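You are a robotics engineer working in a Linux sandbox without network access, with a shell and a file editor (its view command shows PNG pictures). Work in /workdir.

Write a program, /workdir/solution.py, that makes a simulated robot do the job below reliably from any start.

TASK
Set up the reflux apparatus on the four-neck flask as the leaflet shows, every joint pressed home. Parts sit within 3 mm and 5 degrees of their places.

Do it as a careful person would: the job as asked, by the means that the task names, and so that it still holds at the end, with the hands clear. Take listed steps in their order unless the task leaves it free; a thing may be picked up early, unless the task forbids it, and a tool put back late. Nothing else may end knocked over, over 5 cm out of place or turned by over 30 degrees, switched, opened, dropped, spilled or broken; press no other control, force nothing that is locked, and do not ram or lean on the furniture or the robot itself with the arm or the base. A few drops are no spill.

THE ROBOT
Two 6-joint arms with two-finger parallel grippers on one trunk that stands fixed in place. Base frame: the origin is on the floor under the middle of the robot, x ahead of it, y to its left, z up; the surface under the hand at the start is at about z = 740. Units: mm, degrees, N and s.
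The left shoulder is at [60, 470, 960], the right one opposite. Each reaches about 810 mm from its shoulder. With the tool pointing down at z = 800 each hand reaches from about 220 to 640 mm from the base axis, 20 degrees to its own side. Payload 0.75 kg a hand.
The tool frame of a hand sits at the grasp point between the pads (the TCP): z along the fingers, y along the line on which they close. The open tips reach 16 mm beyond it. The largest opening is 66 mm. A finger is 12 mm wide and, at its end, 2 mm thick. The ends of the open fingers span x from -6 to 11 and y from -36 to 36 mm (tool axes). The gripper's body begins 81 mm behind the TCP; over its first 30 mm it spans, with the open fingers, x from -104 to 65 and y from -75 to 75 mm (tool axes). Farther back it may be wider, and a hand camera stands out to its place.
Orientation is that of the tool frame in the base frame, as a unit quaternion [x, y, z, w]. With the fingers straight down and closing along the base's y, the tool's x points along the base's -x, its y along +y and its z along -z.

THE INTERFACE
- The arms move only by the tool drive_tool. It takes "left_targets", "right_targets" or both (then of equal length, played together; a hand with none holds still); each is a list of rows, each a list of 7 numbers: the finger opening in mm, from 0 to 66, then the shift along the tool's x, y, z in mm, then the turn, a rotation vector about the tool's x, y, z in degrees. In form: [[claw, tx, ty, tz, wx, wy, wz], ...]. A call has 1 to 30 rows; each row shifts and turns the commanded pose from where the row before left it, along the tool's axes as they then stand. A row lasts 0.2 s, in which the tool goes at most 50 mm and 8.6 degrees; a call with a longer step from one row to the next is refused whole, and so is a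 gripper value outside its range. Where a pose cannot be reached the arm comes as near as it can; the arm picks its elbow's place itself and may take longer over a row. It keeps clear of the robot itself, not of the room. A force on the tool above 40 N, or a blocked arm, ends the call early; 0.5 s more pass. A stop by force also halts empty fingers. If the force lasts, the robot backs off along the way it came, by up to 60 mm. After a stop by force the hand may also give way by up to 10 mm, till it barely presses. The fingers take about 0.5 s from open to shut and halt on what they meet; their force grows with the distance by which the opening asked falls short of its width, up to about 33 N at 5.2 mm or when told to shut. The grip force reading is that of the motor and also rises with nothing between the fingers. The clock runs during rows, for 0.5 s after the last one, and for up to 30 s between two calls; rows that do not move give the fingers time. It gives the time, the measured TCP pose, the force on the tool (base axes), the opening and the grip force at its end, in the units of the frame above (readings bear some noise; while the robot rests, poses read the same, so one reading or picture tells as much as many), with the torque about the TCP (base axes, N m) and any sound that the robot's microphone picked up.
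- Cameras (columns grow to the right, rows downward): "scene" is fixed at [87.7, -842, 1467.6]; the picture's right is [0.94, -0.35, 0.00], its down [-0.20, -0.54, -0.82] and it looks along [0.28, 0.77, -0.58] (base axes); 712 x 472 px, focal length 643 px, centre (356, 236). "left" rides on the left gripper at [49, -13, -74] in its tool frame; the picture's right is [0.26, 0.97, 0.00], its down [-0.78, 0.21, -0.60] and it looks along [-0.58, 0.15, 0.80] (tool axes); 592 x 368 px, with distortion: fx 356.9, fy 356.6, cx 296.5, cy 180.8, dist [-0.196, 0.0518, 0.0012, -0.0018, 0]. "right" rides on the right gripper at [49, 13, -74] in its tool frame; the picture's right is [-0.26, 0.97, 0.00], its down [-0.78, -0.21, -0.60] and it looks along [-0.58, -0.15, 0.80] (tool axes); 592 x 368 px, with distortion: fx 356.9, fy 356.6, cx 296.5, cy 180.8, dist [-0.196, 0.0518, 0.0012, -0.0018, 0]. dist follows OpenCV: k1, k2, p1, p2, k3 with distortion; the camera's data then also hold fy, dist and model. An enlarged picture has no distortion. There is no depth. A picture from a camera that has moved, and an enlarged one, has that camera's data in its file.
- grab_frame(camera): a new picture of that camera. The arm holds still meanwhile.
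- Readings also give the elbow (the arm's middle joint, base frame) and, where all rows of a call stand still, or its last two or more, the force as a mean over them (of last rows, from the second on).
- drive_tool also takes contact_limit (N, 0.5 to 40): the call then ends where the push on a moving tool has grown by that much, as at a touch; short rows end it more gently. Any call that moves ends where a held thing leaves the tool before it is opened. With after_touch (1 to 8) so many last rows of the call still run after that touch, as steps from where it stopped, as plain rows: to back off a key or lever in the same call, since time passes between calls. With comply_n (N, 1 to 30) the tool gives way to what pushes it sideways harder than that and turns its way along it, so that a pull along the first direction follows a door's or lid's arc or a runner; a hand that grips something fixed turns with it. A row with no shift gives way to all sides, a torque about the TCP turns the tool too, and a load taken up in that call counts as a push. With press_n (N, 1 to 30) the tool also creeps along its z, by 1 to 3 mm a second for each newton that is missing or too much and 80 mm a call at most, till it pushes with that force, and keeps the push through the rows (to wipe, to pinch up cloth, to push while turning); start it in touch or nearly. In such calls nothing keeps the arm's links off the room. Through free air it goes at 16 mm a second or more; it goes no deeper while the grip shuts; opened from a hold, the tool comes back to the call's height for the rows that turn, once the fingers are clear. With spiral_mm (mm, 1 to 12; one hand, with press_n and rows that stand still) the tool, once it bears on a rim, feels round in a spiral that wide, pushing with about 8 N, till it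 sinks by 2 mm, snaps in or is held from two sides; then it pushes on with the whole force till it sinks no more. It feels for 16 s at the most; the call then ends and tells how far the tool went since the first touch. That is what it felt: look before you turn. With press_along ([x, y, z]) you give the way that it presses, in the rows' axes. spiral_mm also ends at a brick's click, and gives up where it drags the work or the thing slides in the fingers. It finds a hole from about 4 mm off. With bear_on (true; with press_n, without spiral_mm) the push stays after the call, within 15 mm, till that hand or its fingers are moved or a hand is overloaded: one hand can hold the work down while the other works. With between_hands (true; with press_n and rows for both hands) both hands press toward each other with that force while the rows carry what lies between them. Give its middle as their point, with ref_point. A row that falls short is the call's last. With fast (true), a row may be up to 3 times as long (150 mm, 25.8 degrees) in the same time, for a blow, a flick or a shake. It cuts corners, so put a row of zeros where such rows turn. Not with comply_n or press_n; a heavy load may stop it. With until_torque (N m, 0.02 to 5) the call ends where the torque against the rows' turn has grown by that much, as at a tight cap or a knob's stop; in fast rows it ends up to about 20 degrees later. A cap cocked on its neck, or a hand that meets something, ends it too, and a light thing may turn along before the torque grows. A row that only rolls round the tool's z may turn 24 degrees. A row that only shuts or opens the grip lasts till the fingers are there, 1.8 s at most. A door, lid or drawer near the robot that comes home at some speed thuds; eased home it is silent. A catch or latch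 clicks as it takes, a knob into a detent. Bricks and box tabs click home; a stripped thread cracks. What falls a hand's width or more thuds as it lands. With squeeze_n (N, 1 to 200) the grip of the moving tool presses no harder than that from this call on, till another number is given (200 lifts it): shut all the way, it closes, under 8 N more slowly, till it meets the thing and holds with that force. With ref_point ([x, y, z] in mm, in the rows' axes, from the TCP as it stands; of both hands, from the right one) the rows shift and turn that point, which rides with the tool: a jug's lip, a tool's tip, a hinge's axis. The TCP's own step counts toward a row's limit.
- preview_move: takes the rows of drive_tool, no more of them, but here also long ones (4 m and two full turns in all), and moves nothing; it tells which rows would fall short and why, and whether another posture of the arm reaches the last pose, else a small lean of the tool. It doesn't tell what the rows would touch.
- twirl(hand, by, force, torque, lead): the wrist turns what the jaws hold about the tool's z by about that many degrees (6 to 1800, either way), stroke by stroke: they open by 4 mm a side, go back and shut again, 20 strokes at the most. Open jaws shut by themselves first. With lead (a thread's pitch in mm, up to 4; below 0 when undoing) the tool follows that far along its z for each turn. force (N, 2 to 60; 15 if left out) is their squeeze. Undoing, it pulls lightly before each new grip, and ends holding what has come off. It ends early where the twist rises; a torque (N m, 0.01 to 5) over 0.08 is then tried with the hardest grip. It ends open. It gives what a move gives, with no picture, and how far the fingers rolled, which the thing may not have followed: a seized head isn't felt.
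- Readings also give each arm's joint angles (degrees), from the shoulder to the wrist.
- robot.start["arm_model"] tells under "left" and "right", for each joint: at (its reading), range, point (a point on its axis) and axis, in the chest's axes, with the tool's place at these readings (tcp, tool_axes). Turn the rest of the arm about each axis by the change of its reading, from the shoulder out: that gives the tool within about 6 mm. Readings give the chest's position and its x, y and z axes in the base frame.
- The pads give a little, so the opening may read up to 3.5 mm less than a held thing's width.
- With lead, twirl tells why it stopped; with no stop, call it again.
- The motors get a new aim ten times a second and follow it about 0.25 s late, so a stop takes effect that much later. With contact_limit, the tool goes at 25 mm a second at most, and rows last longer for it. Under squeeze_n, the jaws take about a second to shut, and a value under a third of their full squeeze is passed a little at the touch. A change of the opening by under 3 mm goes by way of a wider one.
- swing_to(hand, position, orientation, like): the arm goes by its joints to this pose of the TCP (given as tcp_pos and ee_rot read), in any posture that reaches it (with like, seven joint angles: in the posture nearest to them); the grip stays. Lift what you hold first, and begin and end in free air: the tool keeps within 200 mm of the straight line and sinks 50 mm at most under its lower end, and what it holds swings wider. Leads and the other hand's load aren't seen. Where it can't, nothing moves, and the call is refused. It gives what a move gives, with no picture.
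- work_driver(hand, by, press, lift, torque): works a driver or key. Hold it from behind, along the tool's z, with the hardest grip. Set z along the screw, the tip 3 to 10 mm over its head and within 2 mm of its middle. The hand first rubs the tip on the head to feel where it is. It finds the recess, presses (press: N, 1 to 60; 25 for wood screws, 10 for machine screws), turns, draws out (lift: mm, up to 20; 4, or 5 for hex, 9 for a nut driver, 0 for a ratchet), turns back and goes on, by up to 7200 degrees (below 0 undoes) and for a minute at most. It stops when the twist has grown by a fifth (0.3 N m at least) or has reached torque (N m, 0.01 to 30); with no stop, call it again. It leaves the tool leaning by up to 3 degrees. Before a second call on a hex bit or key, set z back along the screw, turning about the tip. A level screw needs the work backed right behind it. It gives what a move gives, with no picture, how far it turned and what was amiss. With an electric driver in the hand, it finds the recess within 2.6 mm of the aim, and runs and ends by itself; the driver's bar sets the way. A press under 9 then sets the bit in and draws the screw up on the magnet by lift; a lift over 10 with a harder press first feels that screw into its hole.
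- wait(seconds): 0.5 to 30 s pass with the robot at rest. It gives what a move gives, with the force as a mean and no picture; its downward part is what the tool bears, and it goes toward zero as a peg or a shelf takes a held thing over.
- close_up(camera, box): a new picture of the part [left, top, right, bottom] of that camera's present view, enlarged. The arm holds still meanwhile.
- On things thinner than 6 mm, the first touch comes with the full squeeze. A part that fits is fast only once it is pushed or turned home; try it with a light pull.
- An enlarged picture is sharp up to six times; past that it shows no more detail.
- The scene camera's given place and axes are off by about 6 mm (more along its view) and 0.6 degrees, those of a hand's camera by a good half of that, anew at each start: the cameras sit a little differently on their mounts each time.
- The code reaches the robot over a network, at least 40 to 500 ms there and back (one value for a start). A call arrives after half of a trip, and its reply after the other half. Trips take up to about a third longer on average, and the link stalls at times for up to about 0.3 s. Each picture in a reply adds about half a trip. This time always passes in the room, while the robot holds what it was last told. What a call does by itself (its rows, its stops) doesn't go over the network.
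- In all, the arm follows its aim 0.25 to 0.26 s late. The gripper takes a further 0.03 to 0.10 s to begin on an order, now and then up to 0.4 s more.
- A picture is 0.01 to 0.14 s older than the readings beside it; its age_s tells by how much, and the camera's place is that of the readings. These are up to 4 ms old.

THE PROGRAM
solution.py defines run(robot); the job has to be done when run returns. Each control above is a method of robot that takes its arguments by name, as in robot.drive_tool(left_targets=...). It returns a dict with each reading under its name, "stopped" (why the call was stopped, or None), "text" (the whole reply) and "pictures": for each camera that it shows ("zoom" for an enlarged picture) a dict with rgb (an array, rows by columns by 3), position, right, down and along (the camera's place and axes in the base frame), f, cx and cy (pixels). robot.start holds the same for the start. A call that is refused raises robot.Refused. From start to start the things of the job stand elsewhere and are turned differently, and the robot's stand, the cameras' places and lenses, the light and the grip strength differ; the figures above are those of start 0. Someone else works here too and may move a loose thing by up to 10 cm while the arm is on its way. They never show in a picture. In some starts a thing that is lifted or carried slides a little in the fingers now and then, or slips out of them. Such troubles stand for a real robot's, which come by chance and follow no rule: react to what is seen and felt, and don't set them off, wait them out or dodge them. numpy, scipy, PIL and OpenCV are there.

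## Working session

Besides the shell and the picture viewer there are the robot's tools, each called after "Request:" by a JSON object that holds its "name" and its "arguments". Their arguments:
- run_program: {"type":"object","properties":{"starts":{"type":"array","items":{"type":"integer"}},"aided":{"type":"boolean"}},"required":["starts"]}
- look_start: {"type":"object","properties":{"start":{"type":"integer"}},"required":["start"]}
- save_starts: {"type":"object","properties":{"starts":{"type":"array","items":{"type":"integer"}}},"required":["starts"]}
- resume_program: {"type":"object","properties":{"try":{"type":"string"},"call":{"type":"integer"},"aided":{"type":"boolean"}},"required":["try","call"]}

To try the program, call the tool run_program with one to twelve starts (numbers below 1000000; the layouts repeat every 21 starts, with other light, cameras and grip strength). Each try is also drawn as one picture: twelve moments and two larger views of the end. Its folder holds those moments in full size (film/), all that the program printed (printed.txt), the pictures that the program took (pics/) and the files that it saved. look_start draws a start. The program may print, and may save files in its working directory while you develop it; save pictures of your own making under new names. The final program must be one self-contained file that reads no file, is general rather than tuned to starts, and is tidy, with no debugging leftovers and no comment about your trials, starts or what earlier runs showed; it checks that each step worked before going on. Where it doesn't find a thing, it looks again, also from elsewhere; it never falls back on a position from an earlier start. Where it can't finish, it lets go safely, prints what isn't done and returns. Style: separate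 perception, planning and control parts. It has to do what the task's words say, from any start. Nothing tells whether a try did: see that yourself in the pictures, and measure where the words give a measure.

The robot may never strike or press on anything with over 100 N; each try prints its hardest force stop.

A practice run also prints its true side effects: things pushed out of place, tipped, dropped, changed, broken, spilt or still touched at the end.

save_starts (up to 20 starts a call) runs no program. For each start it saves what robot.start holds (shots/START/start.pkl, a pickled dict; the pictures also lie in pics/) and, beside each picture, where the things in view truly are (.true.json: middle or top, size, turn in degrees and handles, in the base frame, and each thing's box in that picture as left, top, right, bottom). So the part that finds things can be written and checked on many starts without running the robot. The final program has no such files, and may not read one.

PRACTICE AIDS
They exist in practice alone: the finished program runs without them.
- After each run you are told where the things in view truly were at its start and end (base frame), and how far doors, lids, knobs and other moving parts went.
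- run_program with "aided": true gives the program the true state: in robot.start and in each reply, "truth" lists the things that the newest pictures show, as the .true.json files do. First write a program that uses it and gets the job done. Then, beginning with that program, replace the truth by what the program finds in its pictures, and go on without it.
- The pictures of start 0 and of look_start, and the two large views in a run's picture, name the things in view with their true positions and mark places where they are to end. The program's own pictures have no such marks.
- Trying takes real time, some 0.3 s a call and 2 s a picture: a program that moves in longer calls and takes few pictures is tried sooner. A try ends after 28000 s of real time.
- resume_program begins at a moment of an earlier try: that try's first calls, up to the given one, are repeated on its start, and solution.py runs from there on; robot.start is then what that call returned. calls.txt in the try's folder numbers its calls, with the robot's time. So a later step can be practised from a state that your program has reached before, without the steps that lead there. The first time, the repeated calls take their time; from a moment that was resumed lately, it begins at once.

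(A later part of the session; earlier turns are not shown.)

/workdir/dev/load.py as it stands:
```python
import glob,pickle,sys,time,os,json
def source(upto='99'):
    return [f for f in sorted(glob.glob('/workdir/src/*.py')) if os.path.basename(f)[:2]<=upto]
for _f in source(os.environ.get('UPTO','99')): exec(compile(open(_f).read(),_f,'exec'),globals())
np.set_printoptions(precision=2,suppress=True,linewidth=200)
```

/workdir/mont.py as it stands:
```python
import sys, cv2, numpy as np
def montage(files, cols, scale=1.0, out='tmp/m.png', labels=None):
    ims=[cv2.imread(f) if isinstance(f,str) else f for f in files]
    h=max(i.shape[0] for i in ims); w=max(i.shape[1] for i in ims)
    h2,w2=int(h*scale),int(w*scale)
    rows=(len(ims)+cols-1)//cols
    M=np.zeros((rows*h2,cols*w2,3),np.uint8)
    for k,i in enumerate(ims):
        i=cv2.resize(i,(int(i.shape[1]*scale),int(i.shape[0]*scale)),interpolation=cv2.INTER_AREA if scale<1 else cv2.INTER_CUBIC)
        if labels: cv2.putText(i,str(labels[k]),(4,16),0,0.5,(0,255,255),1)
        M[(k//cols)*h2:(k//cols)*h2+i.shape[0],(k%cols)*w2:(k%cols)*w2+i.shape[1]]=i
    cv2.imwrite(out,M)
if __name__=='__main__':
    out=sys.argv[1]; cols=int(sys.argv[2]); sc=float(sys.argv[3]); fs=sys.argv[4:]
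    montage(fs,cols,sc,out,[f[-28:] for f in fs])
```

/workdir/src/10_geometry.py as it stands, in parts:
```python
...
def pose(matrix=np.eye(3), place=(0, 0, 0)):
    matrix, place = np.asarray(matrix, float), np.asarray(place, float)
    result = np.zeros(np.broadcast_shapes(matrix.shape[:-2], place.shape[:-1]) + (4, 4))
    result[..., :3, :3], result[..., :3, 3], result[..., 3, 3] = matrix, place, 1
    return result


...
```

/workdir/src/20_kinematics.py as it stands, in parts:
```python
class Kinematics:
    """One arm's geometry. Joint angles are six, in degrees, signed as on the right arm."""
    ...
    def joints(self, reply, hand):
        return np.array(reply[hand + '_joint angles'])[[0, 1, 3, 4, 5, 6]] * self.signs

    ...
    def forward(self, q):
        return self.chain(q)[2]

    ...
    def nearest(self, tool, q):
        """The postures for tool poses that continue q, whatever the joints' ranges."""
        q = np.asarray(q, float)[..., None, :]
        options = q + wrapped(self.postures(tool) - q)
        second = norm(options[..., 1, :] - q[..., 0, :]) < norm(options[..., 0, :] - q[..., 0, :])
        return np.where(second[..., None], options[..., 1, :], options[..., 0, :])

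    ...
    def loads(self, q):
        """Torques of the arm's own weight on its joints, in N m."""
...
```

```bash
cd /workdir; cat dev/edge.py; cat dev/base.py
```

```text
import sys; sys.path.insert(0,'/workdir/dev')
from base import *
from ba import skew, norm_pts
from scipy.ndimage import map_coordinates
Z=np.array([0,0,1.])
class Shape:
    def __init__(s): s.circ=[];s.sil=[];s.seg=[];s.fr=[];s.bx=[];s.sph=[]
    def lathe(s,prof,o=(0,0,0),a=Z,circles=None,sil=None,solid=True):
        o=np.array(o,float);a=np.array(a,float)
        for i,(z,r) in enumerate(prof):
            if circles is None or i in circles: s.circ.append((o+a*z,a,r))
        for i,((z0,r0),(z1,r1)) in enumerate(zip(prof,prof[1:])):
            if abs(z1-z0)<.3: continue
            if sil is None or i in sil: s.sil.append((o+a*z0,o+a*z1,r0,r1))
            if solid: s.fr.append((o+a*z0,o+a*z1,r0,r1))
    def box(s,lo,hi,edges=True,top=False):
        s.bx.append((np.array(lo,float),np.array(hi,float)))
        B=np.array([lo,hi],float)
        if not edges: return
        for ax in range(3):
            for i in (0,1):
                for j in (0,1):
                    p=np.zeros((2,3)); p[:,ax]=B[:,ax]; p[:,(ax+1)%3]=B[i,(ax+1)%3]; p[:,(ax+2)%3]=B[j,(ax+2)%3]
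                    if top and p[:,2].min()<B[1,2]: continue
                    s.seg.append((p[0],p[1]))
    def samples(s,eye,cnt=None):
        X=[];Tn=[];C=[];it=iter(cnt) if cnt else None
        def num(L):
            n=next(it) if it else int(np.clip(L/2.5,3,40)); C.append(n); return (np.arange(n)+.5)/n
        for c,a,r in s.circ:
            u=unit(np.cross(a,[.3,.5,.11]));v=np.cross(a,u);t=2*np.pi*num(6*r)[:,None]
            X.append(c+r*(u*np.cos(t)+v*np.sin(t)));Tn.append(-u*np.sin(t)+v*np.cos(t))
        for c,r in s.sph:
            d=eye-c;L=np.linalg.norm(d);a=d/L;u=unit(np.cross(a,[.3,.5,.11]));v=np.cross(a,u);t=2*np.pi*num(6*r)[:,None]
            X.append(c+a*r*r/L+r*np.sqrt(1-r*r/L/L)*(u*np.cos(t)+v*np.sin(t)));Tn.append(-u*np.sin(t)+v*np.cos(t))
        for c0,c1,r0,r1 in s.sil:
            L=np.linalg.norm(c1-c0);a=(c1-c0)/L;d=eye-c0;h=d@a;u=d-h*a;rho=np.linalg.norm(u);u/=rho;v=np.cross(a,u)
            cs=(r0+(r1-r0)/L*h)/rho
            for sg in(1,-1):
                t=num(L)[:,None]; c=np.clip(cs,-.9,.9);w=u*c+sg*v*np.sqrt(1-c*c);A=c0+r0*w;B=c1+r1*w
                X.append(A+(B-A)*t+(1e4 if abs(cs)>.9 else 0));Tn.append(np.tile(unit(B-A),(len(t),1)))
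        for A,B in s.seg:
            t=num(np.linalg.norm(B-A))[:,None]*.9+.05;X.append(A+(B-A)*t);Tn.append(np.tile(unit(B-A),(len(t),1)))
        return np.vstack(X),np.vstack(Tn),C
    def inside(s,P,m=.15):
        o=np.zeros(P.shape[:-1],bool)
        for c0,c1,r0,r1 in s.fr:
            L=np.linalg.norm(c1-c0);d=P-c0;h=d@((c1-c0)/L);o|=(h>0)&(h<L)&((d*d).sum(-1)-h*h<(r0+(r1-r0)*h/L-m)**2)
        for lo,hi in s.bx: o|=((P>lo+m)&(P<hi-m)).all(-1)
        return o
def dirn(az,tilt):
    az,tilt=np.radians([az,tilt]); return np.array([np.cos(az)*np.sin(tilt),np.sin(az)*np.sin(tilt),np.cos(tilt)])
def socket(s,d,top,a,big=False):
    k='C' if big else 's'
    s.lathe([(-d[k+'len'],d[k+'r0']),(-d['rimh'],d[k+'r1'])],top,a,circles=[])
    s.lathe([(-d['rimh'],d[k+'rim']),(0,d[k+'rim'])],top,a,sil=[],solid=False)
def stand(d):
    s=Shape()
    s.box([d['px0'],-d['py'],0],[d['px1'],d['py'],12],top=True)
    s.lathe([(12,d['mr']),(d['mz'],d['mr'])],circles=[1]); s.fr.append((np.array([0,0,50.]),np.array([0,0,66.]),38,40))
    s.lathe([(12,d['rr']),(d['rz'],d['rr'])],[d['rx'],0,0],circles=[1])
    s.box([d['rx']-d['bw'],-d['bw'],d['bz0']],[d['rx']+d['bw'],d['bw'],d['bz1']])
    s.lathe([(20,d['ar']),(d['rx']-d['bw'],d['ar'])],[0,0,(d['bz0']+d['bz1'])/2],[1,0,0],circles=[])
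    s.lathe([(d['cz0'],d['cr']),(d['cz1'],d['cr'])]); s.sph.append((np.array([0,0,d['Sz']]),d['Sr']))
    socket(s,dict(d,Clen=18),[0,0,d['Cz']],Z,True)
    for k,az in (('L',90),('F',180),('R',270)):
        a=dirn(az,d[k+'t']); socket(s,d,dirn(az,90)*d[k+'r']+Z*d[k+'z'],a)
    return s
def cone(s,d,k='k'): s.lathe([(0,d[k+'r0']),(d[k+'len'],d[k+'r1'])],circles=[0,1])
def septum(d):
    s=Shape(); s.lathe([(0,d['kr0']),(d['se_z'],d['kr1']),(d['se_z'],d['se_r']),(41,d['se_r'])],circles=[0,2,3]); return s
def stopper(d):
    s=Shape(); cone(s,d); s.lathe([(d['klen'],d['st_r']),(d['st_z'],d['st_r'])],circles=[0],sil=[]); s.fr.append((Z*d['st_z'],Z*43,12,12))
    P=[dirn(d['st_a']+45*i,90)*d['st_R'] for i in range(9)]
    for a,b in zip(P,P[1:]): s.seg+=[(a+Z*43.5,b+Z*43.5),(a+Z*d['st_z'],b+Z*d['st_z'])]
    return s
def adapter(d):
    s=Shape(); s.lathe([(0,d['kr0']),(d['klen'],d['kr1']),(d['klen'],d['ad_r']),(d['ad_z'],d['ad_r']),(d['ad_z'],d['ad_R']),(58,d['ad_R'])],circles=[0,2,4,5]); s.circ.append((Z*58,Z,d['ad_h'])); return s
def drying(d):
    s=Shape(); cone(s,d); s.lathe([(d['dr_z0'],d['dr_r']),(d['dr_z1'],d['dr_r'])]); s.lathe([(d['dr_z0'],d['dr_R']),(d['dr_z1'],d['dr_R'])],circles=[],solid=False); s.lathe([(d['dr_z1'],d['dr_r']),(85,d['dr_t'])],circles=[1],sil=[]); return s
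def funnel(d):
    s=Shape(); cone(s,d); socket(s,d,Z*181,Z); s.lathe([(d['fu_z0'],5),(d['fu_z1'],d['fu_r']),(d['fu_z2'],d['fu_r'])],circles=[],solid=False)
    s.lathe([(d['fb0'],d['fbr']),(d['fb1'],d['fbr'])],[0,0,d['fbz']],[0,1,0]); s.box([-d['fhx'],d['fhy0'],d['fbz']-d['fhz']],[d['fhx'],d['fhy1'],d['fbz']+d['fhz']]); return s
def condenser(d):
    s=Shape(); cone(s,d,'K'); socket(s,d,Z*189,Z); s.lathe([(d['co_z0'],d['co_r']),(d['co_z1'],d['co_r'])],circles=[1],solid=False)
    for k in '01': s.lathe([(18,d['cbr']),(d['cbl'],d['cbr'])],[0,0,d['cbz'+k]],[0,1,0],circles=[1])
    return s
def thermo(d):
    s=Shape(); s.lathe([(70,d['th_r']),(d['th_z0'],d['th_r'])],circles=[]); s.lathe([(d['th_z0'],d['th_R']),(d['th_z1'],d['th_R'])]); s.lathe([(d['th_z1'],d['th_r']),(d['th_z2'],d['th_r'])],circles=[1]); return s
def cup(s,d,y,k): s.lathe([(16,d[k+'r']),(d[k+'z']-2,d[k+'r'])],[0,y,0],circles=[]); s.lathe([(d[k+'z']-2,d[k+'R']),(d[k+'z'],d[k+'R'])],[0,y,0],circles=[1],sil=[]); s.circ.append((np.array([0,y,d[k+'z']]),Z,d[k+'i']))
def rack4(d):
    s=Shape(); s.box([-45,-115,0],[45,115,16],top=True)
    for i in range(4): cup(s,d,d['r4y']+d['r4p']*(i-1.5),'u')
    return s
def rack3(d):
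    s=Shape(); s.box([-45,-115,0],[45,115,16],top=True); cup(s,d,d['r3s'],'u'); cup(s,d,d['r3b'],'U')
    s.lathe([(16,d['tr']),(85,d['tr'])],circles=[1]); return s
DIM=dict(px0=-65,px1=112,py=68,mr=51,mz=50,rr=6,rz=236,rx=87,bw=11,bz0=114,bz1=138,ar=4,cz0=121,cz1=130,cr=19.5,Sz=62,Sr=42,Cz=156,Cr0=16,Cr1=17,Crim=18.3,rimh=2.5,slen=22,sr0=10.8,sr1=11.8,srim=13,
 Lt=30,Ft=30,Rt=30,Lr=48.5,Fr=48.5,Rr=48.5,Lz=144,Fz=144,Rz=144,kr0=8.2,kr1=9.4,klen=24,Kr0=13.2,Kr1=14.6,Klen=28,se_z=26,se_r=13,st_r=11.5,st_z=29,st_a=0,st_R=13.3,ad_r=11.3,ad_z=40,ad_R=12.3,ad_h=6,
 dr_z0=42,dr_z1=73,dr_r=12,dr_R=13.5,dr_t=9,fu_z0=58,fu_z1=74,fu_z2=145,fu_r=16,fb0=-14,fb1=17,fbr=6,fbz=47,fhx=11,fhy0=19,fhy1=25,fhz=3,co_z0=52,co_z1=150,co_r=17,cbr=3.5,cbl=38,cbz0=62,cbz1=138,
 th_r=3.5,th_R=6.5,th_z0=135,th_z1=147,th_z2=206,ur=11,uR=12,ui=9.5,uz=39,Ur=16,UR=17,Ui=14.6,Uz=43,r4y=0,r4p=52,r3s=-72,r3b=68,tr=6.5)
BUILD=dict(stand=stand,septum=septum,stopper=stopper,adapter=adapter,drying=drying,funnel=funnel,condenser=condenser,thermo=thermo,rack4=rack4,rack3=rack3)
def flat(x,y,z,yaw): return pose(rotv([0,0,np.radians(yaw)]),[x,y,z])
STEPS=np.array([.6,1.2,2.5,4,6,9,13,18,24,31,39,48,58,70,85,100,120,140,170,200])
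def xf(T,P): return P@T[:3,:3].T+T[:3,3]
def visible(X,eye,shapes,poses):
    d=eye-X; d/=np.linalg.norm(d,axis=1)[:,None]; P=X[:,None]+d[:,None]*STEPS[:,None]; v=np.ones(len(X),bool)
    for k,s in shapes.items():
        Q=xf(inv(poses[k]),P); near=(abs(Q[...,0])<120)&(abs(Q[...,1])<120) if k[:4] in('stan','rack') else (Q[...,0]**2+Q[...,1]**2<40**2)
        o=np.zeros(near.shape,bool); o[near]=s.inside(Q[near]); v&=~o.any(1)
    return v
FING={'right':[[(0,245),(163,130),(182,160),(140,368),(0,368)],[(402,68),(592,100),(592,368),(520,368),(402,108)]],'left':[[(0,110),(200,78),(205,120),(90,368),(0,368)],[(422,135),(592,230),(592,368),(455,368),(408,160)]]}
def finger_free(p,wide,X,T):
    if p['cam']=='scene': return np.ones(len(X),bool)
    m=np.ones((368,592),'u1'); cv2.fillPoly(m,[np.array(q) for q in FING[p['cam']]],0); m=cv2.erode(m,np.ones((13,13)))
    u=np.clip(np.nan_to_num(project(wide,X,T)),0,[591,367]).astype(int); return m[u[:,1],u[:,0]]>0
def view_samples(p,wide,T,shapes,poses,only=None):
    out={}; H,W=p['rgb'].shape[:2]
    for k,s in shapes.items():
        if only and k not in only: continue
        eye=xf(inv(poses[k]),T[:3,3]); X,t,C=s.samples(eye); Xw=xf(poses[k],X); Y=xf(inv(T),Xw)
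        u=project(p,Xw,T); ok=(Y[:,2]>20)&(abs(Y[:,0])<1.1*Y[:,2])&(abs(Y[:,1])<.8*Y[:,2])&(u>6).all(1)&(u<[W-6,H-6]).all(1)&(X[:,0]<5e3)
        i=np.nonzero(ok)[0]
        if len(i)<3: continue
        i=i[finger_free(p,wide,Xw[i],T)]; i=i[visible(Xw[i],T[:3,3],shapes,poses)]
        if len(i)<3: continue
        du=project(p,Xw[i]+.1*t[i]@poses[k][:3,:3].T,T)-u[i]; du/=np.linalg.norm(du,axis=1)[:,None]
        out[k]=dict(i=i,C=C,eye=eye,X=X[i],Xw=Xw[i],u=u[i],t=du,n=du[:,::-1]*[1,-1],sc=p['f']/Y[i,2])
    return out
def search(p,m,reach):
    if 'lin' not in p: p['lin']=np.sqrt(cv2.GaussianBlur(p['rgb'].astype('f4'),(0,0),.7)+10)*22
    R=np.maximum(reach*m['sc'],1.5); K=int(np.ceil(R.max()*2))+2; o=np.arange(-K,K+1)*.5
    P=m['u'][:,None,None]+m['n'][:,None,None]*o[:,None,None]+m['t'][:,None,None]*np.array([-1.5,0,1.5])[:,None]-.5
    P=P.reshape(len(R),-1,2).astype('f4'); I=cv2.remap(p['lin'],P[...,0],P[...,1],cv2.INTER_LINEAR,borderMode=cv2.BORDER_REPLICATE).reshape(len(R),len(o),3,3).mean(2)
    G=np.sqrt(((I[:,2:]-I[:,:-2])**2).mean(2)); o=o[1:-1]
    pk=(G[:,1:-1]>=G[:,2:])&(G[:,1:-1]>G[:,:-2]); S=pk*np.minimum(G[:,1:-1],15)*np.exp(-.5*(o[1:-1]/(R[:,None]*.6))**2)*(abs(o[1:-1])<=R[:,None])
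    j=S.argmax(1)+1; r=np.arange(len(j)); a,b,c=G[r,j-1],G[r,j],G[r,j+1]
    off=o[j]+.25*(a-c)/np.minimum(a-2*b+c,-1e-6); return off,(S.max(1)>0)*np.clip((b-1.5)/5,0,1)
def draw(p,wide,T,shapes,poses,s=2):
    im=cv2.resize(p['rgb'][...,::-1],None,fx=s,fy=s,interpolation=cv2.INTER_CUBIC)
    for k,m in view_samples(p,wide,T,shapes,poses).items():
        for u in m['u']: cv2.circle(im,tuple(np.round((u*s-.5)*16).astype(int)),16,(255,0,255),-1,cv2.LINE_AA,4)
    return im
def fit(pics,wides,Ts,group,dim,poses,reach,free,dim0,poses0,T0,psig,csig=(6,1.5)):
    names=list(poses); nc=max(group)+1; N=len(free)+6*len(names)+6*nc; H=np.zeros((N,N)); g=np.zeros(N)
    shapes={k:BUILD[k](dim) for k in names}; alt={k:{} for k in names}
    for k in names:
        X0,_,C=shapes[k].samples(np.array([200,300,400.]))
        for j,f in enumerate(free):
            s=BUILD[k]({**dim,f:dim[f]+.05})
            if np.abs(s.samples(np.array([200,300,400.]),C)[0]-X0).max()>1e-6: alt[k][j]=s
    allr=[]
    for p,w,gi in zip(pics,wides,group):
        T=Ts[gi]
        for k,m in view_samples(p,w,T,shapes,poses).items():
            off,wt=search(p,m,reach); sig=np.hypot(.5,.15*m['sc']); sc=np.maximum(.35*reach*m['sc'],.5); wt=wt/sig**2/(1+(off/sc)**2)/10
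            JX=np.stack([((project(p,m['Xw']+e*.01,T)-m['u'])*m['n']).sum(1)*100 for e in np.eye(3)],1)
            Jo=np.c_[JX,np.cross(m['Xw']-poses[k][:3,3],JX)]; Jc=-np.c_[JX,np.cross(m['Xw']-T[:3,3],JX)]
            JL=JX@poses[k][:3,:3]; Jd=[np.clip((JL*(s.samples(m['eye'],m['C'])[0][m['i']]-m['X'])).sum(1)*20,-100,100) for s in alt[k].values()]
            J=np.column_stack(Jd+[Jo,Jc]); a=len(free)+6*names.index(k); b=len(free)+6*len(names)+6*gi
            idx=np.r_[list(alt[k]),a:a+6,b:b+6].astype(int); H[np.ix_(idx,idx)]+=J.T@(J*wt[:,None]); g[idx]+=J.T@(wt*off); allr.append((off/m['sc'])[wt>0])
    for j,f in enumerate(free): H[j,j]+=1/9; g[j]+=(dim0[f]-dim[f])/9
    def prior(a,T,Tp,s):
        W=1/np.r_[s[:3],np.radians(s[3:])]**2; H[a:a+6,a:a+6]+=np.diag(W); g[a:a+6]+=W*np.r_[Tp[:3,3]-T[:3,3],logr(Tp[:3,:3]@T[:3,:3].T)]
    for i,k in enumerate(names): prior(len(free)+6*i,poses[k],poses0[k],np.array(psig[k],float))
    for i in range(nc): prior(len(free)+6*len(names)+6*i,Ts[i],T0[i],np.array([csig[0]]*3+[csig[1]]*3))
    d=np.linalg.solve(H,g)*1.3
    for j,f in enumerate(free): dim[f]+=d[j]
    def up(T,v): T[:3,3]+=v[:3]; T[:3,:3]=rotv(v[3:])@T[:3,:3]
    for i,k in enumerate(names): up(poses[k],d[len(free)+6*i:][:6])
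    for i in range(nc): up(Ts[i],d[len(free)+6*len(names)+6*i:][:6])
    r=np.concatenate(allr); return len(r),np.median(abs(r))
import math, os, pickle, time
import numpy as np, cv2
from scipy.spatial.transform import Rotation as Rot

def unit(v):
    v=np.asarray(v,float); return v/np.linalg.norm(v)
def rotv(v):
    return cv2.Rodrigues(np.asarray(v,float))[0]
def logr(R):
    return Rot.from_matrix(R).as_rotvec()
def pose(R,p):
    T=np.eye(4); T[:3,:3]=R; T[:3,3]=p; return T
def inv(T):
    return pose(T[:3,:3].T,-T[:3,:3].T@T[:3,3])
def tool_rot(az,pitch,roll=0):
    """az: heading of the fingers, pitch: 0 = straight down, 90 = level"""
    return Rot.from_euler('ZYZ',[az,180-pitch,roll],degrees=True).as_matrix()

class Kin:
    def __init__(s,start,side):
        m=start['arm_model'][side]; k=[0,1,3,4,5,6]
        C=np.array(start['chest axes']).T; c=np.array(start['chest position'])
        s.at=np.array(m['at'])[k]; s.rng=np.array(m['range'])[k]
        s.pt=np.array(m['point'])[k]@C.T+c; s.ax=np.array([unit(a) for a in np.array(m['axis'])[k]])@C.T
        s.T0=pose(Rot.from_matrix(C@np.array(m['tool_axes']).T).as_matrix(),C@np.array(m['tcp'])+c)
    def fk(s,q,full=False):
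        T=np.eye(4); P=[];A=[]
        for i in range(6):
            P.append(T[:3,:3]@s.pt[i]+T[:3,3]);A.append(T[:3,:3]@s.ax[i])
            R=rotv(s.ax[i]*np.radians(q[i]-s.at[i])); T=T@pose(R,s.pt[i]-R@s.pt[i])
        T=T@s.T0
        return (T,np.array(P),np.array(A)) if full else T

def qof(r,side): return np.array(r[side+'_joint angles'])[[0,1,3,4,5,6]]
def tcp(r,side): return pose(Rot.from_quat(r[side+'_ee_rot']).as_matrix(),r[side+'_tcp_pos'])

class Rig:
    def __init__(s,robot):
        s.robot=robot; s.r=robot.start; s.log=[]; s.pics=[]
        s.cmd={h:tcp(s.r,h) for h in('left','right')}; s.claw={'left':66,'right':66}
        s.kin={h:Kin(robot.start,h) for h in s.cmd}
    def T(s,h): return tcp(s.r,h)
    def rows(s,h,goal,step=30,turn=8):
        A=s.cmd[h]; dp=goal[:3,3]-A[:3,3]; w=logr(A[:3,:3].T@goal[:3,:3])
        n=max(1,int(np.ceil(max(np.linalg.norm(dp)/step,np.degrees(np.linalg.norm(w))/turn))))
        out=[]
        for i in range(n):
            R=A[:3,:3]@rotv(w*i/n)
            out.append([s.claw[h],*(R.T@dp/n),*np.degrees(w/n)])
        return [[float(x) for x in r] for r in out]
    def move(s,h,goal,step=30,turn=8,**kw):
        rows=s.rows(h,goal,step,turn)
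        for i in range(0,len(rows),30):
            s.r=s.robot.drive_tool(**{h+'_targets':rows[i:i+30]},**kw)
            if s.r['stopped']: break
        s.cmd[h]=goal.copy()
        if s.r['stopped']: print('STOP',s.r['stopped']); s.cmd[h]=s.T(h)
        s.log.append((h,goal,{k:v for k,v in s.r.items() if k!='pictures'}))
        return s.r
    def err(s,h,goal):
        T=s.T(h); return np.round(T[:3,3]-goal[:3,3],1),np.round(np.degrees(logr(T[:3,:3]@goal[:3,:3].T)),1)
    def shot(s,cam,box=None):
        r=s.robot.grab_frame(camera=cam) if box is None else s.robot.close_up(camera=cam,box=[float(b) for b in box])
        p=dict(r['pictures'][cam if box is None else 'zoom']); p['cam']=cam; p['box']=box; p['n']=s.robot._n
        p['read']={k:v for k,v in s.r.items() if k not in('pictures',)}; p['truth']=r.get('truth')
        s.pics.append(p); return p
    def save(s):
        pickle.dump({'pics':s.pics,'log':s.log,'start':s.robot.start},open('data.pkl','wb'))

def look_at(eye_tcp,az,pitch,roll): return pose(tool_rot(az,pitch,roll),eye_tcp)

def cam_T(p): return pose(Rot.from_matrix(np.column_stack([p['right'],p['down'],p['along']])).as_matrix(),p['position'])
def project(p,X,T=None):
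    T=cam_T(p) if T is None else T
    Y=(np.asarray(X,float)-T[:3,3])@T[:3,:3]; x=Y[...,0]/Y[...,2]; y=Y[...,1]/Y[...,2]
    if 'dist' in p:
        k1,k2,p1,p2,_=p['dist']; r=x*x+y*y; d=1+k1*r+k2*r*r
        x,y=x*d+2*p1*x*y+p2*(r+2*x*x),y*d+p1*(r+2*y*y)+2*p2*x*y
    return np.stack([p['f']*x+p['cx'],p.get('fy',p['f'])*y+p['cy']],-1)
def ik(k,T,q0):
    q=np.array(q0,float)
    for it in range(60):
        F,P,A=k.fk(q,True)
        e=np.r_[T[:3,3]-F[:3,3],200*logr(T[:3,:3]@F[:3,:3].T)]
        if np.linalg.norm(e)<.05: break
        J=np.c_[np.cross(A,F[:3,3]-P),200*A].T
        dq=np.degrees(np.linalg.solve(J.T@J+25*np.eye(6),J.T@e)); dq*=min(1,20/np.abs(dq).max())
        q=np.clip(q+dq,k.rng[:,0],k.rng[:,1])
    return q,np.linalg.norm(e)
def view_pose(mount,target,az,el,dist,spin=0):
    """camera looks at target with heading az, el degrees below the horizon"""
    C=Rot.from_euler('ZYZ',[az,90+el,-90+spin],degrees=True).as_matrix()
    return pose(C,np.array(target)-dist*C[:,2])@inv(mount)
def lowest(T):
    P=np.array([[x,y,z] for x in(-104,65) for y in(-75,75) for z in(-81,-130)]+[[0,36,16],[0,-36,16]])
    return (P@T[:3,:3].T+T[:3,3])
FIT0={'right':np.array([0.6,0.19,0,-1.27,1.18,-0.17,5.08,-1.57,0.78,-0.36,0.01,-0.04]),'left':np.array([0.79,0.4,0.34,-3.,1.03,-2.69,-4.15,-1.42,-9.53,0.1,0.05,0.14])}
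def fit_cam(g,h,p):
    x=FIT0[h];q=qof(p['read'],h);k=g.kin[h]
    return k.fk(q+x[:6])@inv(k.fk(q))@cam_T(p)@pose(rotv(np.radians(x[9:12])),x[6:9])
def swing(g,h,G,like=None):
    kw={} if like is None else {'like':[float(x) for x in np.insert(like,2,0)]}
    g.r=g.robot.swing_to(hand=h,position=[float(x) for x in G[:3,3]],orientation=[float(x) for x in Rot.from_matrix(G[:3,:3]).as_quat()],**kw); g.cmd[h]=G.copy()
    if g.r['stopped']: print('STOP',g.r['stopped'])
```

View /workdir/start0/pics/000_scene.png

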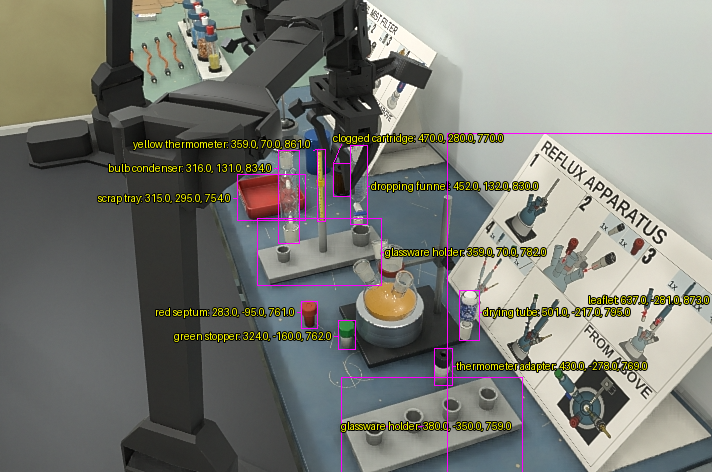

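```bash
cd /workdir; ls shots/0 shots/0/pics; cat shots/0/pics/*scene.true.json | head -c 2500; echo; python3 - <<'E'
import json,glob
for s in range(20):
    T={}
    for f in glob.glob(f'shots/{s}/pics/*.true.json'):
        d=json.load(open(f)); d=d if isinstance(d,list) else d.get('things',d)
        for t in d:
            T[(t['name'],tuple(t['centre']))]=t
    print(s,' | '.join(f"{k[0].split()[-1][:5]} {k[1][0]:.0f},{k[1][1]:.0f},{k[1][2]:.0f} y{t['yaw']:.0f}"+(f" T{t['tilt']:.0f}" if t.get('tilt',0)>3 else '') for k,t in sorted(T.items()) if any(w in k[0] for w in('thermo','condens','funnel','septum','stopper','drying','glassware','leaflet')) and abs(k[1][1])<500))
E
```

```text
shots/0:
pics
start.pkl

shots/0/pics:
000_left.json
000_left.png
000_left.true.json
000_right.json
000_right.png
000_right.true.json
000_scene.json
000_scene.png
000_scene.true.json
{"time_s": 0.0, "things": [{"name": "red septum", "centre": [283.0, -95.0, 761.0], "size": [26.0, 26.0, 42.0], "yaw": -60.0, "tilt": 0, "foot_top_z": [740.0, 782.0], "box": [301, 301, 317, 328]}, {"name": "thermometer adapter", "centre": [430.0, -278.0, 769.0], "size": [24.0, 24.0, 58.0], "yaw": -40.0, "tilt": 0, "foot_top_z": [740.0, 798.0], "box": [434, 348, 452, 385]}, {"name": "dropping funnel", "centre": [452.0, 132.0, 830.0], "size": [32.0, 39.0, 181.0], "yaw": -7.0, "tilt": 0, "foot_top_z": [740.0, 921.0], "box": [350, 145, 367, 224]}, {"name": "bulb condenser", "centre": [316.0, 131.0, 834.0], "size": [34.0, 55.0, 189.0], "yaw": 168.0, "tilt": 0, "foot_top_z": [740.0, 929.0], "box": [278, 150, 299, 243]}, {"name": "yellow thermometer", "centre": [359.0, 70.0, 861.0], "size": [14.0, 12.0, 210.0], "yaw": -89.0, "tilt": 0, "foot_top_z": [756.0, 966.0], "box": [317, 149, 325, 221]}, {"name": "green stopper",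 "centre": [324.0, -160.0, 762.0], "size": [27.0, 27.0, 44.0], "yaw": -53.0, "tilt": 0, "foot_top_z": [740.0, 784.0], "box": [338, 320, 355, 349]}, {"name": "drying tube", "centre": [501.0, -217.0, 795.0], "size": [27.0, 27.0, 86.0], "yaw": -82.0, "tilt": 0, "foot_top_z": [752.0, 838.0], "box": [459, 290, 479, 340]}, {"name": "glassware holder", "centre": [359.0, 70.0, 782.0], "size": [90.0, 230.0, 85.0], "yaw": -89.0, "tilt": 0, "foot_top_z": [740.0, 825.0], "box": [257, 218, 381, 285]}, {"name": "glassware holder", "centre": [380.0, -350.0, 759.0], "size": [90.0, 230.0, 39.0], "yaw": -90.0, "tilt": 0, "foot_top_z": [740.0, 779.0], "box": [341, 377, 522, 472]}, {"name": "scrap tray", "centre": [315.0, 295.0, 754.0], "size": [120.0, 120.0, 28.0], "yaw": -90.0, "tilt": 0, "foot_top_z": [740.0, 768.0], "box": [237, 174, 305, 220]}, {"name": "leaflet", "centre": [637.0, -281.0, 873.0], "size": [420.0, 193.0, 265.0], "yaw": -91.0, "tilt": 0, "foot_top_z": [740.0, 1005.0], "box": [447, 133, 712, 472]}, {"name": "clogged cartridge", "centre": [470.0, 280.0, 770.0], "size": [42.0, 42.0, 60.0], "yaw": -90.0, "tilt": 0, "foot_top_z": [740.0, 800.0], "box": [333, 163, 350, 196]}]}
0 conde 316,131,834 y168 | funne 452,132,830 y-7 | tube 501,-217,795 y-82 | holde 359,70,782 y-89 | holde 380,-350,759 y-90 | stopp 324,-160,762 y-53 | leafl 637,-281,873 y-91 | septu 283,-95,761 y-60 | adapt 430,-278,769 y-40 | therm 359,70,861 y-89
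1 conde 394,177,834 y174 | funne 440,72,830 y-136 | tube 433,-295,783 y10 | holde 377,-237,759 y-94 | holde 476,129,782 y-82 | stopp 489,-14,774 y7 | leafl 626,-170,873 y-91 | septu 292,-115,761 y6 | adapt 272,-14,769 y-37 | therm 476,129,861 y-82
2 conde 616,137,834 y127 | funne 431,-189,830 y-78 | tube 294,-335,783 y-18 | holde 440,-312,759 y-77 | stopp 504,-181,762 y63 | septu 370,-130,761 y121 | adapt 563,-371,751 y-168 T86 | therm 476,132,861 y-65
3 conde 535,217,834 y-18 | funne 345,193,830 y-90 | tube 421,-75,799 y132 | holde 454,-56,759 y-94 | holde 516,283,782 y-101 | stopp 294,159,762 y64 | septu 449,-191,761 y93 | adapt 320,-170,769 y12 | therm 516,283,861 y-101
4 conde 337,73,834 y124 | funne 532,364,757 y-100 T92 | tube 328,-2,783 y100 | holde 388,-185,759 y-85 | holde 467,298,782 y-92 | stopp 549,-227,762 y131 | septu 407,-75,761 y94 | adapt 349,-247,769 y-124 | therm 467,298,861 y-91
5 conde 408,310,834 y-40 | funne 438,102,830 y-26 | tube 351,-275,783 y-125 | holde 444,-227,759 y-98 | holde 482,222,782 y-102 | stopp 423,-310,751 y-11 T82 | septu 348,-61,761 y-45 | adapt 420,-122,769 y-9 | therm 482,222,861 y-102
6 conde 423,8,834 y-18 | funne 442,227,830 y76 | tube 449,-180,783 y45 | holde 396,-89,759 y-93 | holde 427,313,782 y-96 | stopp 536,199,762 y-173 | septu 497,-33,761 y-34 | adapt 480,-116,785 y-21 | therm 427,313,861 y-96
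7 conde 545,-121,770 y140 T75 | funne 613,-163,818 y178 T36 | tube 613,-69,783 y36 | holde 435,37,782 y-91 | stopp 370,-308,762 y-23 | septu 303,-124,761 y-141 | adapt 413,-297,769 y180 | therm 435,37,861 y-91
8 conde 311,69,850 y96 | funne 372,120,830 y-140 | tube 459,-68,783 y-23 | holde 380,-350,759 y-90 | holde 434,63,782 y-77 | stopp 444,-211,774 y167 | leafl 642,-245,873 y-88 | septu 313,-222,761 y22 | adapt 483,-264,769 y41 | therm 434,63,861 y-77
9 conde 332,-62,834 y137 | funne 585,300,830 y-76 | tube 419,-276,783 y129 | holde 438,-164,759 y-92 | stopp 445,88,762 y79 | septu 352,18,761 y93 | adapt 398,-134,785 y-31 | therm 528,244,861 y-95
10 conde 367,-230,834 y-154 | funne 540,-255,842 y81 | tube 547,-97,783 y52 | holde 397,-422,759 y-89 | stopp 469,-314,762 y-16 | leafl 689,480,873 y-90 | leafl 699,-294,873 y-90 | septu 317,-368,761 y67 | adapt 409,-83,769 y-137 | therm 477,15,861 y-90
11 conde 591,161,834 y-108 | funne 317,-10,830 y106 | tube 360,-124,783 y-145 | holde 388,-314,759 y-92 | stopp 476,-14,762 y151 | leafl 674,-158,873 y-91 | septu 319,-197,761 y-96 | adapt 296,-390,751 y-2 T86 | therm 394,126,861 y-106
12 conde 324,123,834 y-117 | funne 327,-90,830 y-71 | tube 407,-277,783 y-30 | holde 435,74,782 y-78 | stopp 401,-39,762 y96 | septu 455,-51,761 y-32 | adapt 541,-24,769 y-14 | therm 435,74,861 y-78
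13 conde 512,148,834 y-148 | funne 395,86,830 y147 | tube 511,-301,754 y145 T90 | holde 373,-238,759 y-104 | stopp 277,-370,762 y-85 | leafl 639,-182,873 y-91 | adapt 466,-129,781 y148
14 conde 405,-210,780 y-18 T76 | funne 282,77,830 y93 | tube 234,-290,754 y95 T91 | holde 395,195,782 y-101 | holde 399,-258,759 y-89 | stopp 456,-218,778 y124 | septu 401,-337,761 y-90 | adapt 477,-145,769 y-61 | therm 395,195,861 y-101
15 conde 316,202,834 y-148 | funne 563,365,830 y-162 | tube 459,219,754 y2 T90 | holde 405,-71,759 y-73 | holde 544,303,782 y-97 | stopp 451,5,762 y144 | septu 298,-205,761 y-34 T180 | adapt 306,55,769 y53 | therm 544,303,861 y-97
16 conde 306,125,834 y-154 | funne 519,-1,830 y122 | tube 342,-171,783 y-5 | holde 430,-300,759 y-90 | holde 443,138,782 y-67 | stopp 494,-164,774 y-160 | leafl 688,-194,873 y-93 | septu 290,-56,761 y93 | adapt 379,-373,769 y12 | therm 443,138,861 y-67
17 conde 492,227,834 y46 | funne 288,163,846 y-63 | tube 550,-180,799 y-27 | holde 398,142,782 y-81 | holde 443,-221,759 y-90 | stopp 487,-316,762 y-78 | septu 393,-264,777 y178 | adapt 295,-176,769 y-73 | therm 398,142,861 y-81
18 conde 503,-177,775 y-101 T76 | funne 401,271,846 y-74 | tube 393,86,783 y-131 | holde 390,-235,759 y-82 | holde 441,225,782 y-109 | stopp 376,-31,762 y-118 | septu 521,-248,762 y50 T10 | adapt 343,-125,769 y49 | therm 441,225,861 y-109
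19 conde 361,-7,846 y-113 | funne 581,263,830 y46 | tube 400,-108,753 y-25 T90 | holde 362,-193,759 y-118 | holde 446,249,782 y-104 | stopp 380,-239,778 y-48 | leafl 622,-57,873 y-90 | septu 302,41,761 y87 | adapt 298,-132,785 y-48 | therm 446,249,861 y-104
```

```bash
cd /workdir; python3 mont.py tmp/m.png 4 0.7 $(for i in $(seq 1 12); do ls shots/$i/pics/*scene.png; done)
```

```text
(no output)
```

View /workdir/tmp/m.png

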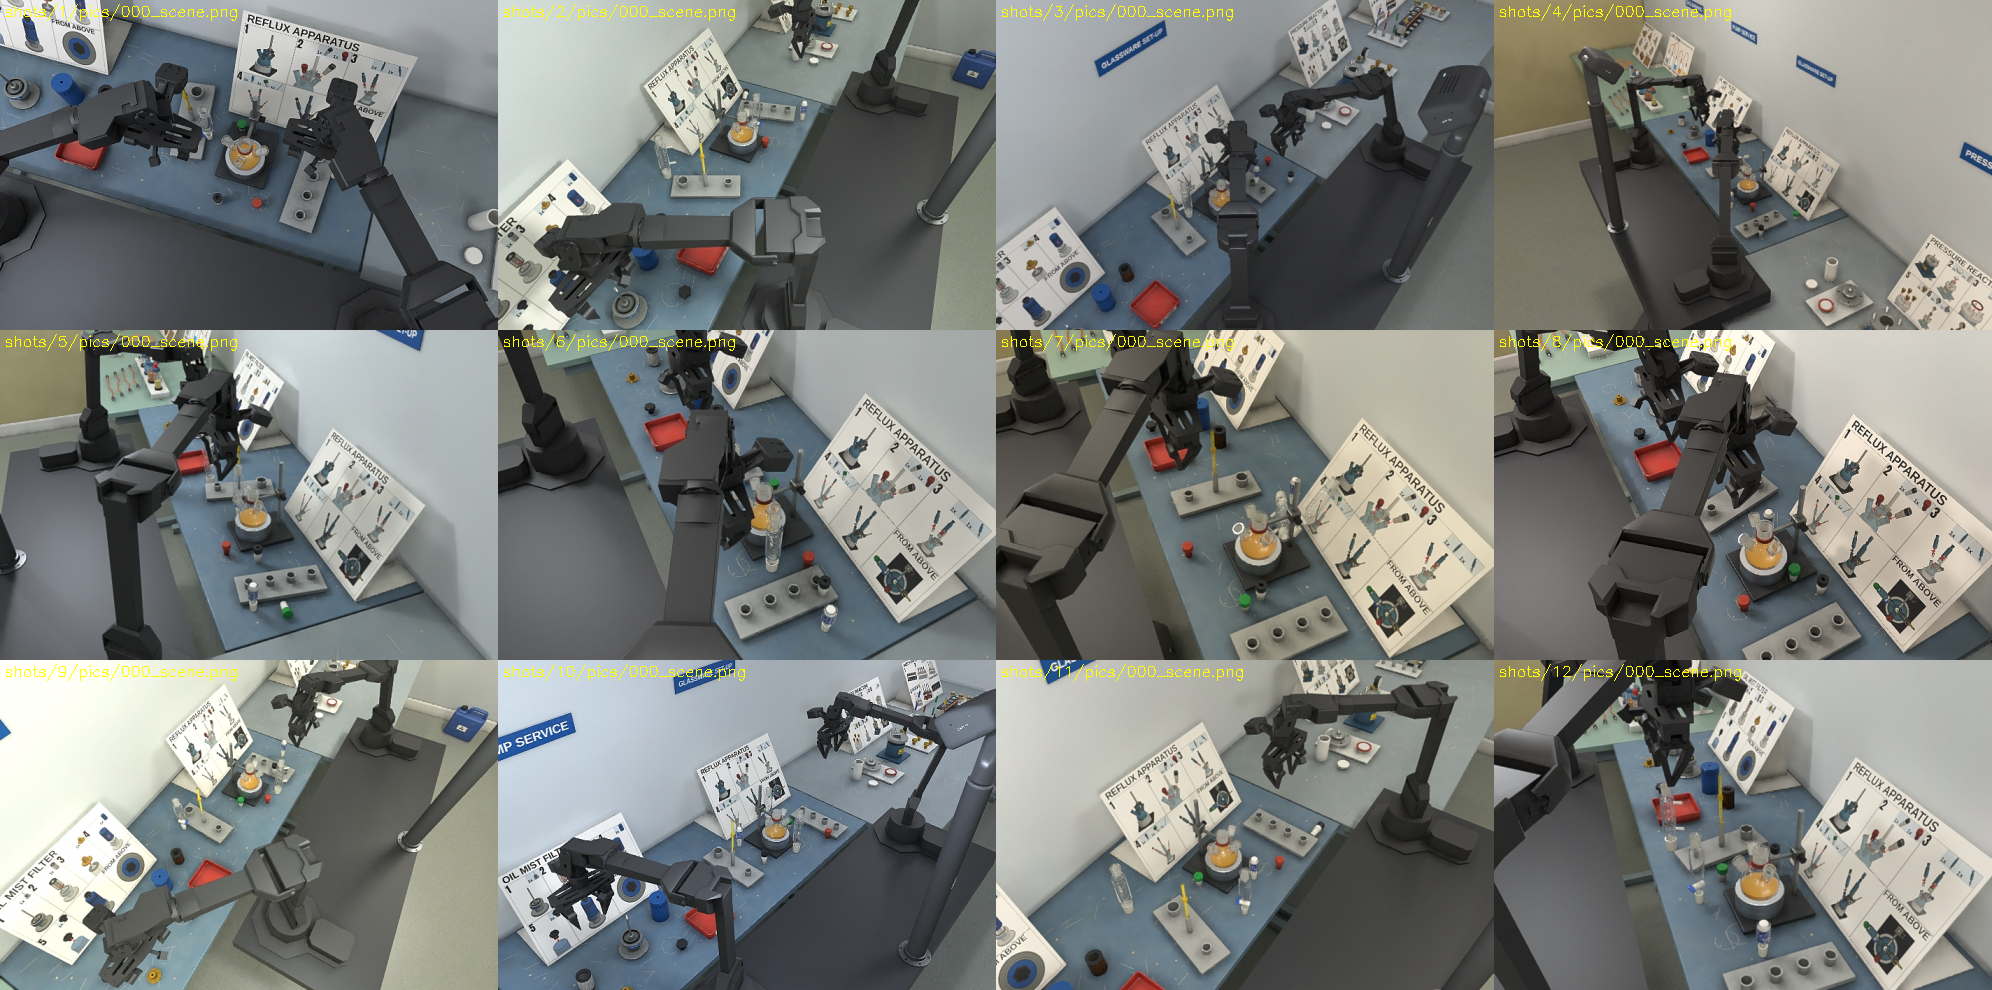

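```bash
cd /workdir; ls runs/008_start0 runs/008_start3 runs/004_start0 runs/003_start1; cat solution.py; head -c 1500 runs/008_start0/printed.txt; python3 - <<'E'
import pickle
d=pickle.load(open('runs/005_start0/data.pkl','rb'))
print(len(d['log'])); print(d['log'][3][2]['text'])
E
```

```text
runs/003_start1:
calls.txt
film
film.png
pics
printed.txt
solution.py

runs/004_start0:
calls.txt
data.pkl
film
film.png
pics
printed.txt
solution.py

runs/008_start0:
calls.txt
film
film.png
pics
printed.txt
solution.py

runs/008_start3:
calls.txt
film
film.png
pics
printed.txt
solution.py
import sys
sys.path.insert(0,'/workdir/dev')
from load import *
def run(robot):
    log=[]
    h='right'; k=Kinematics(robot.start,h); r=robot.start
    def T(r): return pose(Rotation.from_quat(r[h+'_ee_rot']).as_matrix(),r[h+'_tcp_pos'])
    print(gap(k.forward(k.joints(r,h)),T(r)))
    robot.drive_tool(left_targets=[[66,0,45,0,0,0,0]]*8)
    def go(qs,cur):
        rows=[]
        for q in qs:
            A=k.forward(cur);B=k.forward(q);d=inverse(A)@B; rows.append([66.,*map(float,d[:3,3]),*map(float,turn_of(d[:3,:3]))]); cur=q
        r=robot.drive_tool(right_targets=rows); return r,k.nearest(T(r),cur)
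    for q0 in ([30,15,70,10,70,130],[30,-15,110,60,60,80],[45,30,55,-60,-50,0]):
        q0=np.array(q0,float); G=k.forward(q0); print('pose',G[:3,3],k.loads(q0))
        robot.swing_to(hand=h,position=list(map(float,G[:3,3])),orientation=list(map(float,Rotation.from_matrix(G[:3,:3]).as_quat())),like=list(map(float,np.insert(q0*k.signs,2,0))))
        cur=q0
        for a in (0,0,1,2,2.3,2.3,2.0,1.7,1.4,1.1,.8,.5,.2,0,-1,-2,-2,-1.7,-1.4,-1.1,-.8,-.5,-.2,0):
            q=q0+a; r,m=go([q],cur); cur=q; print(a,'meas',m-q0,'lag',q-m,r[h+'_ft_force'],r[h+'_moment'])
        r=robot.wait(seconds=3); print('wait',k.nearest(T(r),cur)-q0)
        for pre in (2,-2,2,-2):
            r,m=go([q0+pre,q0+pre],cur); cur=q0+pre
            s=np.sign(pre)
            r,m=go([q0+s*a for a in(-1.2,-1.2,1,1,-.8,-.8,.6,.6,-.4,-.4,.2,.2,0)],cur); cur=q0; print('dither',pre,m-q0,r[h+'_ft_force'])
[-0.04 -0.38  0.02 -0.08 -0.05  0.03]
pose [ 492.82 -182.68 1082.25] [ 0.    6.61  3.96 -0.05  0.29  0.03]
0 meas [ 0.26  0.35  1.13 -0.36  0.29 -0.32] lag [-0.26 -0.35 -1.13  0.36 -0.29  0.32] [-4.5, -2.7, -2.6] [-0.05, 0.01, 0.1]
0 meas [ 0.26  0.37  1.08 -0.36  0.32 -0.32] lag [-0.26 -0.37 -1.08  0.36 -0.32  0.32] [-5.1, -2.2, -2.2] [-0.08, 0.03, 0.08]
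1 meas [0.63 1.42 1.07 0.74 1.04 0.52] lag [ 0.37 -0.42 -0.07  0.26 -0.04  0.48] [0.7, -0.1, 1.4] [-0.02, -0.09, 0.06]
2 meas [1.68 2.31 2.12 1.65 2.05 1.62] lag [ 0.32 -0.31 -0.12  0.35 -0.05  0.38] [0.7, 0.3, 2.0] [0.01, -0.07, 0.0]
2.3 meas [1.81 2.63 2.81 2.1  2.47 1.86] lag [ 0.49 -0.33 -0.51  0.2  -0.17  0.44] [-1.7, -1.6, -0.5] [0.0, -0.11, 0.05]
2.3 meas [1.83 2.7  2.74 2.18 2.6  1.89] lag [ 0.47 -0.4  -0.44  0.12 -0.3   0.41] [-1.7, -1.1, 0.2] [0.01, -0.09, 0.03]
2.0 meas [1.87 2.68 2.74 2.08 2.49 1.83] lag [ 0.13 -0.68 -0.74 -0.08 -0.49  0.17] [-2.6, -0.7, -0.3] [-0.05, 0.03, -0.01]
1.7 meas [1.82 2.7  2.39 1.98 2.23 1.66] lag [-0.12 -1.   -0.69 -0.28 -0.53  0.04] [-2.5, -0.8, -1.1] [0.01, 0.08, -0.06]
1.4 meas [1.79 2.74 2.22 1.12 1.67 1.8 ] lag [-0.39 -1.34 -0.82  0.28 -0.27 -0.4 ] [-0.1, 0.6, -1.0] [0.01, 0.07, 0.05]
1.1 meas [1.25 2.68 1.84 1.04 1.46 1.31] lag [-0.15 -1.58 -0.74  0.06 -0.36 -0.21] [1.5, 0.0, -0.9] [0.0, 0.06, 0.04]
0.8 meas [1.16 2.62 1.82 0.86 1.07 0.89] lag [-0.36 -1.82 -1.02 -0.06 -0.27 -0.09] [1.4, 0.8, -2.3] [0.01, 0.09, -0.09]
0.5 meas [0.74 2.08 1.25 0.44 0.27 0.76] lag [-0.24 -1.58 -0.764
time: 12.7
left_tcp_pos: [248.0, 520.0, 1115.0]
left_ee_rot: [-0.002, 1.0, -0.011, -0.001]
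left_ft_force: [-0.8, -0.5, -0.9]
left_moment: [0.01, -0.07, 0.06]
left_grip_width: 66.3
left_finger_force: 0.1
left_joint angles: [-16.1, -29.7, 0.0, 107.3, 1.2, 102.9, -15.7]
left_elbow: [-33.0, 442.1, 1249.2]
right_tcp_pos: [452.5, -133.9, 1088.0]
right_ee_rot: [0.799, 0.534, 0.255, -0.106]
right_ft_force: [5.6, 3.4, 1.5]
right_moment: [-0.07, 0.01, 0.08]
right_grip_width: 66.1
right_finger_force: 0.0
right_joint angles: [36.6, 11.0, 0.0, 76.3, 11.7, 62.6, 146.5]
right_elbow: [152.6, -400.7, 1242.9]
right joints allow a turn about the tool's z of: [20.0, -320.0]
chest position: [-0.0, -0.2, 960.1]
chest axes: [[1.0, 0.0, 0.0], [0.0, 1.0, 0.0], [0.0, 0.0, 1.0]]
```

```bash
cd /workdir; cat > tmp/servo.py <<'E'
import sys; sys.path.insert(0,'/workdir/dev')
from load import *
rowsd=[]
for run in ('004_start0','005_start0','006_start0','007_start4'):
    d=pickle.load(open(f'runs/{run}/data.pkl','rb')); prev={}
    for h,G,r in d['log']:
        k=Kinematics(d['start'],h); T=pose(Rotation.from_quat(r[h+'_ee_rot']).as_matrix(),r[h+'_tcp_pos'])
        q=k.joints(r,h); qc=k.nearest(G,q); 
        if r['stopped'] or not np.isfinite(qc).all() or abs(qc-q).max()>4: prev[h]=qc; continue
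        if h in prev and np.isfinite(prev[h]).all(): rowsd.append((run,h,q,qc,qc-prev[h],k.loads(q),np.r_[r[h+'_ft_force'],r[h+'_moment']],k))
        prev[h]=qc
print(len(rowsd))
for run in sorted({(r[0][-6:],r[1]) for r in rowsd}):
  R=[r for r in rowsd if (r[0][-6:],r[1])==run]; print(run,len(R))
  if len(R)<8: continue
  for j in range(6):
    A=np.array([[r[5][j],np.sign(r[4][j]),1] for r in R]); y=np.array([r[3][j]-r[2][j] for r in R]); m=np.array([abs(r[4][j])>2 for r in R])
    if j in(0,): A[:,0]=0
    c=np.linalg.lstsq(A[m],y[m],rcond=None)[0]; print('  ',j,c,'res',np.std(A[m]@c-y[m]).round(2),'load range',A[:,0].min().round(1),A[:,0].max().round(1))
# force vs lag
def jac(k,q):
    T=k.forward(q); return np.stack([gap(T,k.forward(q+.01*e))/.01 for e in np.eye(6)],1)
tau=[];lag=[];ld=[]
for r in rowsd:
    J=jac(r[7],r[2]); J=np.r_[J[:3]*57.3/1000,J[3:]]; tau.append(J.T@r[6]); lag.append(r[3]-r[2]); ld.append(r[5])
tau,lag,ld=map(np.array,(tau,lag,ld))
for j in range(6):
    A=np.c_[lag[:,j],ld[:,j],np.ones(len(ld))]; c=np.linalg.lstsq(A,tau[:,j],rcond=None)[0]; print(j,c,np.std(A@c-tau[:,j]).round(2),np.std(tau[:,j]).round(2))
E
python3 tmp/servo.py
```

```text
138
('start0', 'left') 32
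   0 [ 0.    0.09 -0.21] res 0.31 load range 0.0 0.0
   1 [-0.09  0.64  0.47] res 0.26 load range 1.5 8.6
   2 [ 0.12  0.48 -0.84] res 0.5 load range 1.9 4.2
   3 [0.5  0.14 0.16] res 0.38 load range -0.1 0.7
   4 [ 0.71  0.1  -0.09] res 0.45 load range -0.8 0.6
   5 [ 2.11  0.35 -0.21] res 0.41 load range -0.1 0.0
('start0', 'right') 87
   0 [0.   0.1  0.22] res 0.38 load range 0.0 0.0
   1 [-0.14  0.56  0.84] res 0.32 load range 0.6 8.6
   2 [ 0.1   0.5  -0.86] res 0.44 load range 1.3 4.3
   3 [ 0.75  0.31 -0.44] res 0.77 load range -0.6 0.1
   4 [-0.07  0.25 -0.12] res 0.29 load range -0.9 0.6
   5 [8.81 0.42 0.16] res 0.67 load range -0.0 0.1
('start4', 'right') 19
   0 [0. 0. 0.] res nan load range 0.0 0.0
   1 [0. 0. 0.] res nan load range 6.0 6.2
   2 [0. 0. 0.] res nan load range 3.6 3.8
   3 [0. 0. 0.] res nan load range 0.8 0.9
   4 [0. 0. 0.] res nan load range -0.2 -0.2
   5 [0.05 0.18 0.09] res 0.08 load range -0.1 0.1
0 [-0.31  0.    0.12] 0.44 0.46
1 [-0.02  0.11 -0.35] 0.48 0.51
2 [-1.65  0.13 -1.21] 0.97 1.34
3 [ 0.04 -0.1  -0.01] 0.16 0.16
4 [ 0.58  0.86 -0.15] 0.91 0.95
5 [-0.04  0.13 -0.  ] 0.04 0.05
numpy/_core/_methods.py:222: RuntimeWarning: Degrees of freedom <= 0 for slice
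  ret = _var(a, axis=axis, dtype=dtype, out=out, ddof=ddof,
numpy/_core/_methods.py:180: RuntimeWarning: invalid value encountered in divide
  arrmean = um.true_divide(arrmean, div, out=arrmean,
numpy/_core/_methods.py:214: RuntimeWarning: invalid value encountered in scalar divide
  ret = ret.dtype.type(ret / rcount)
```

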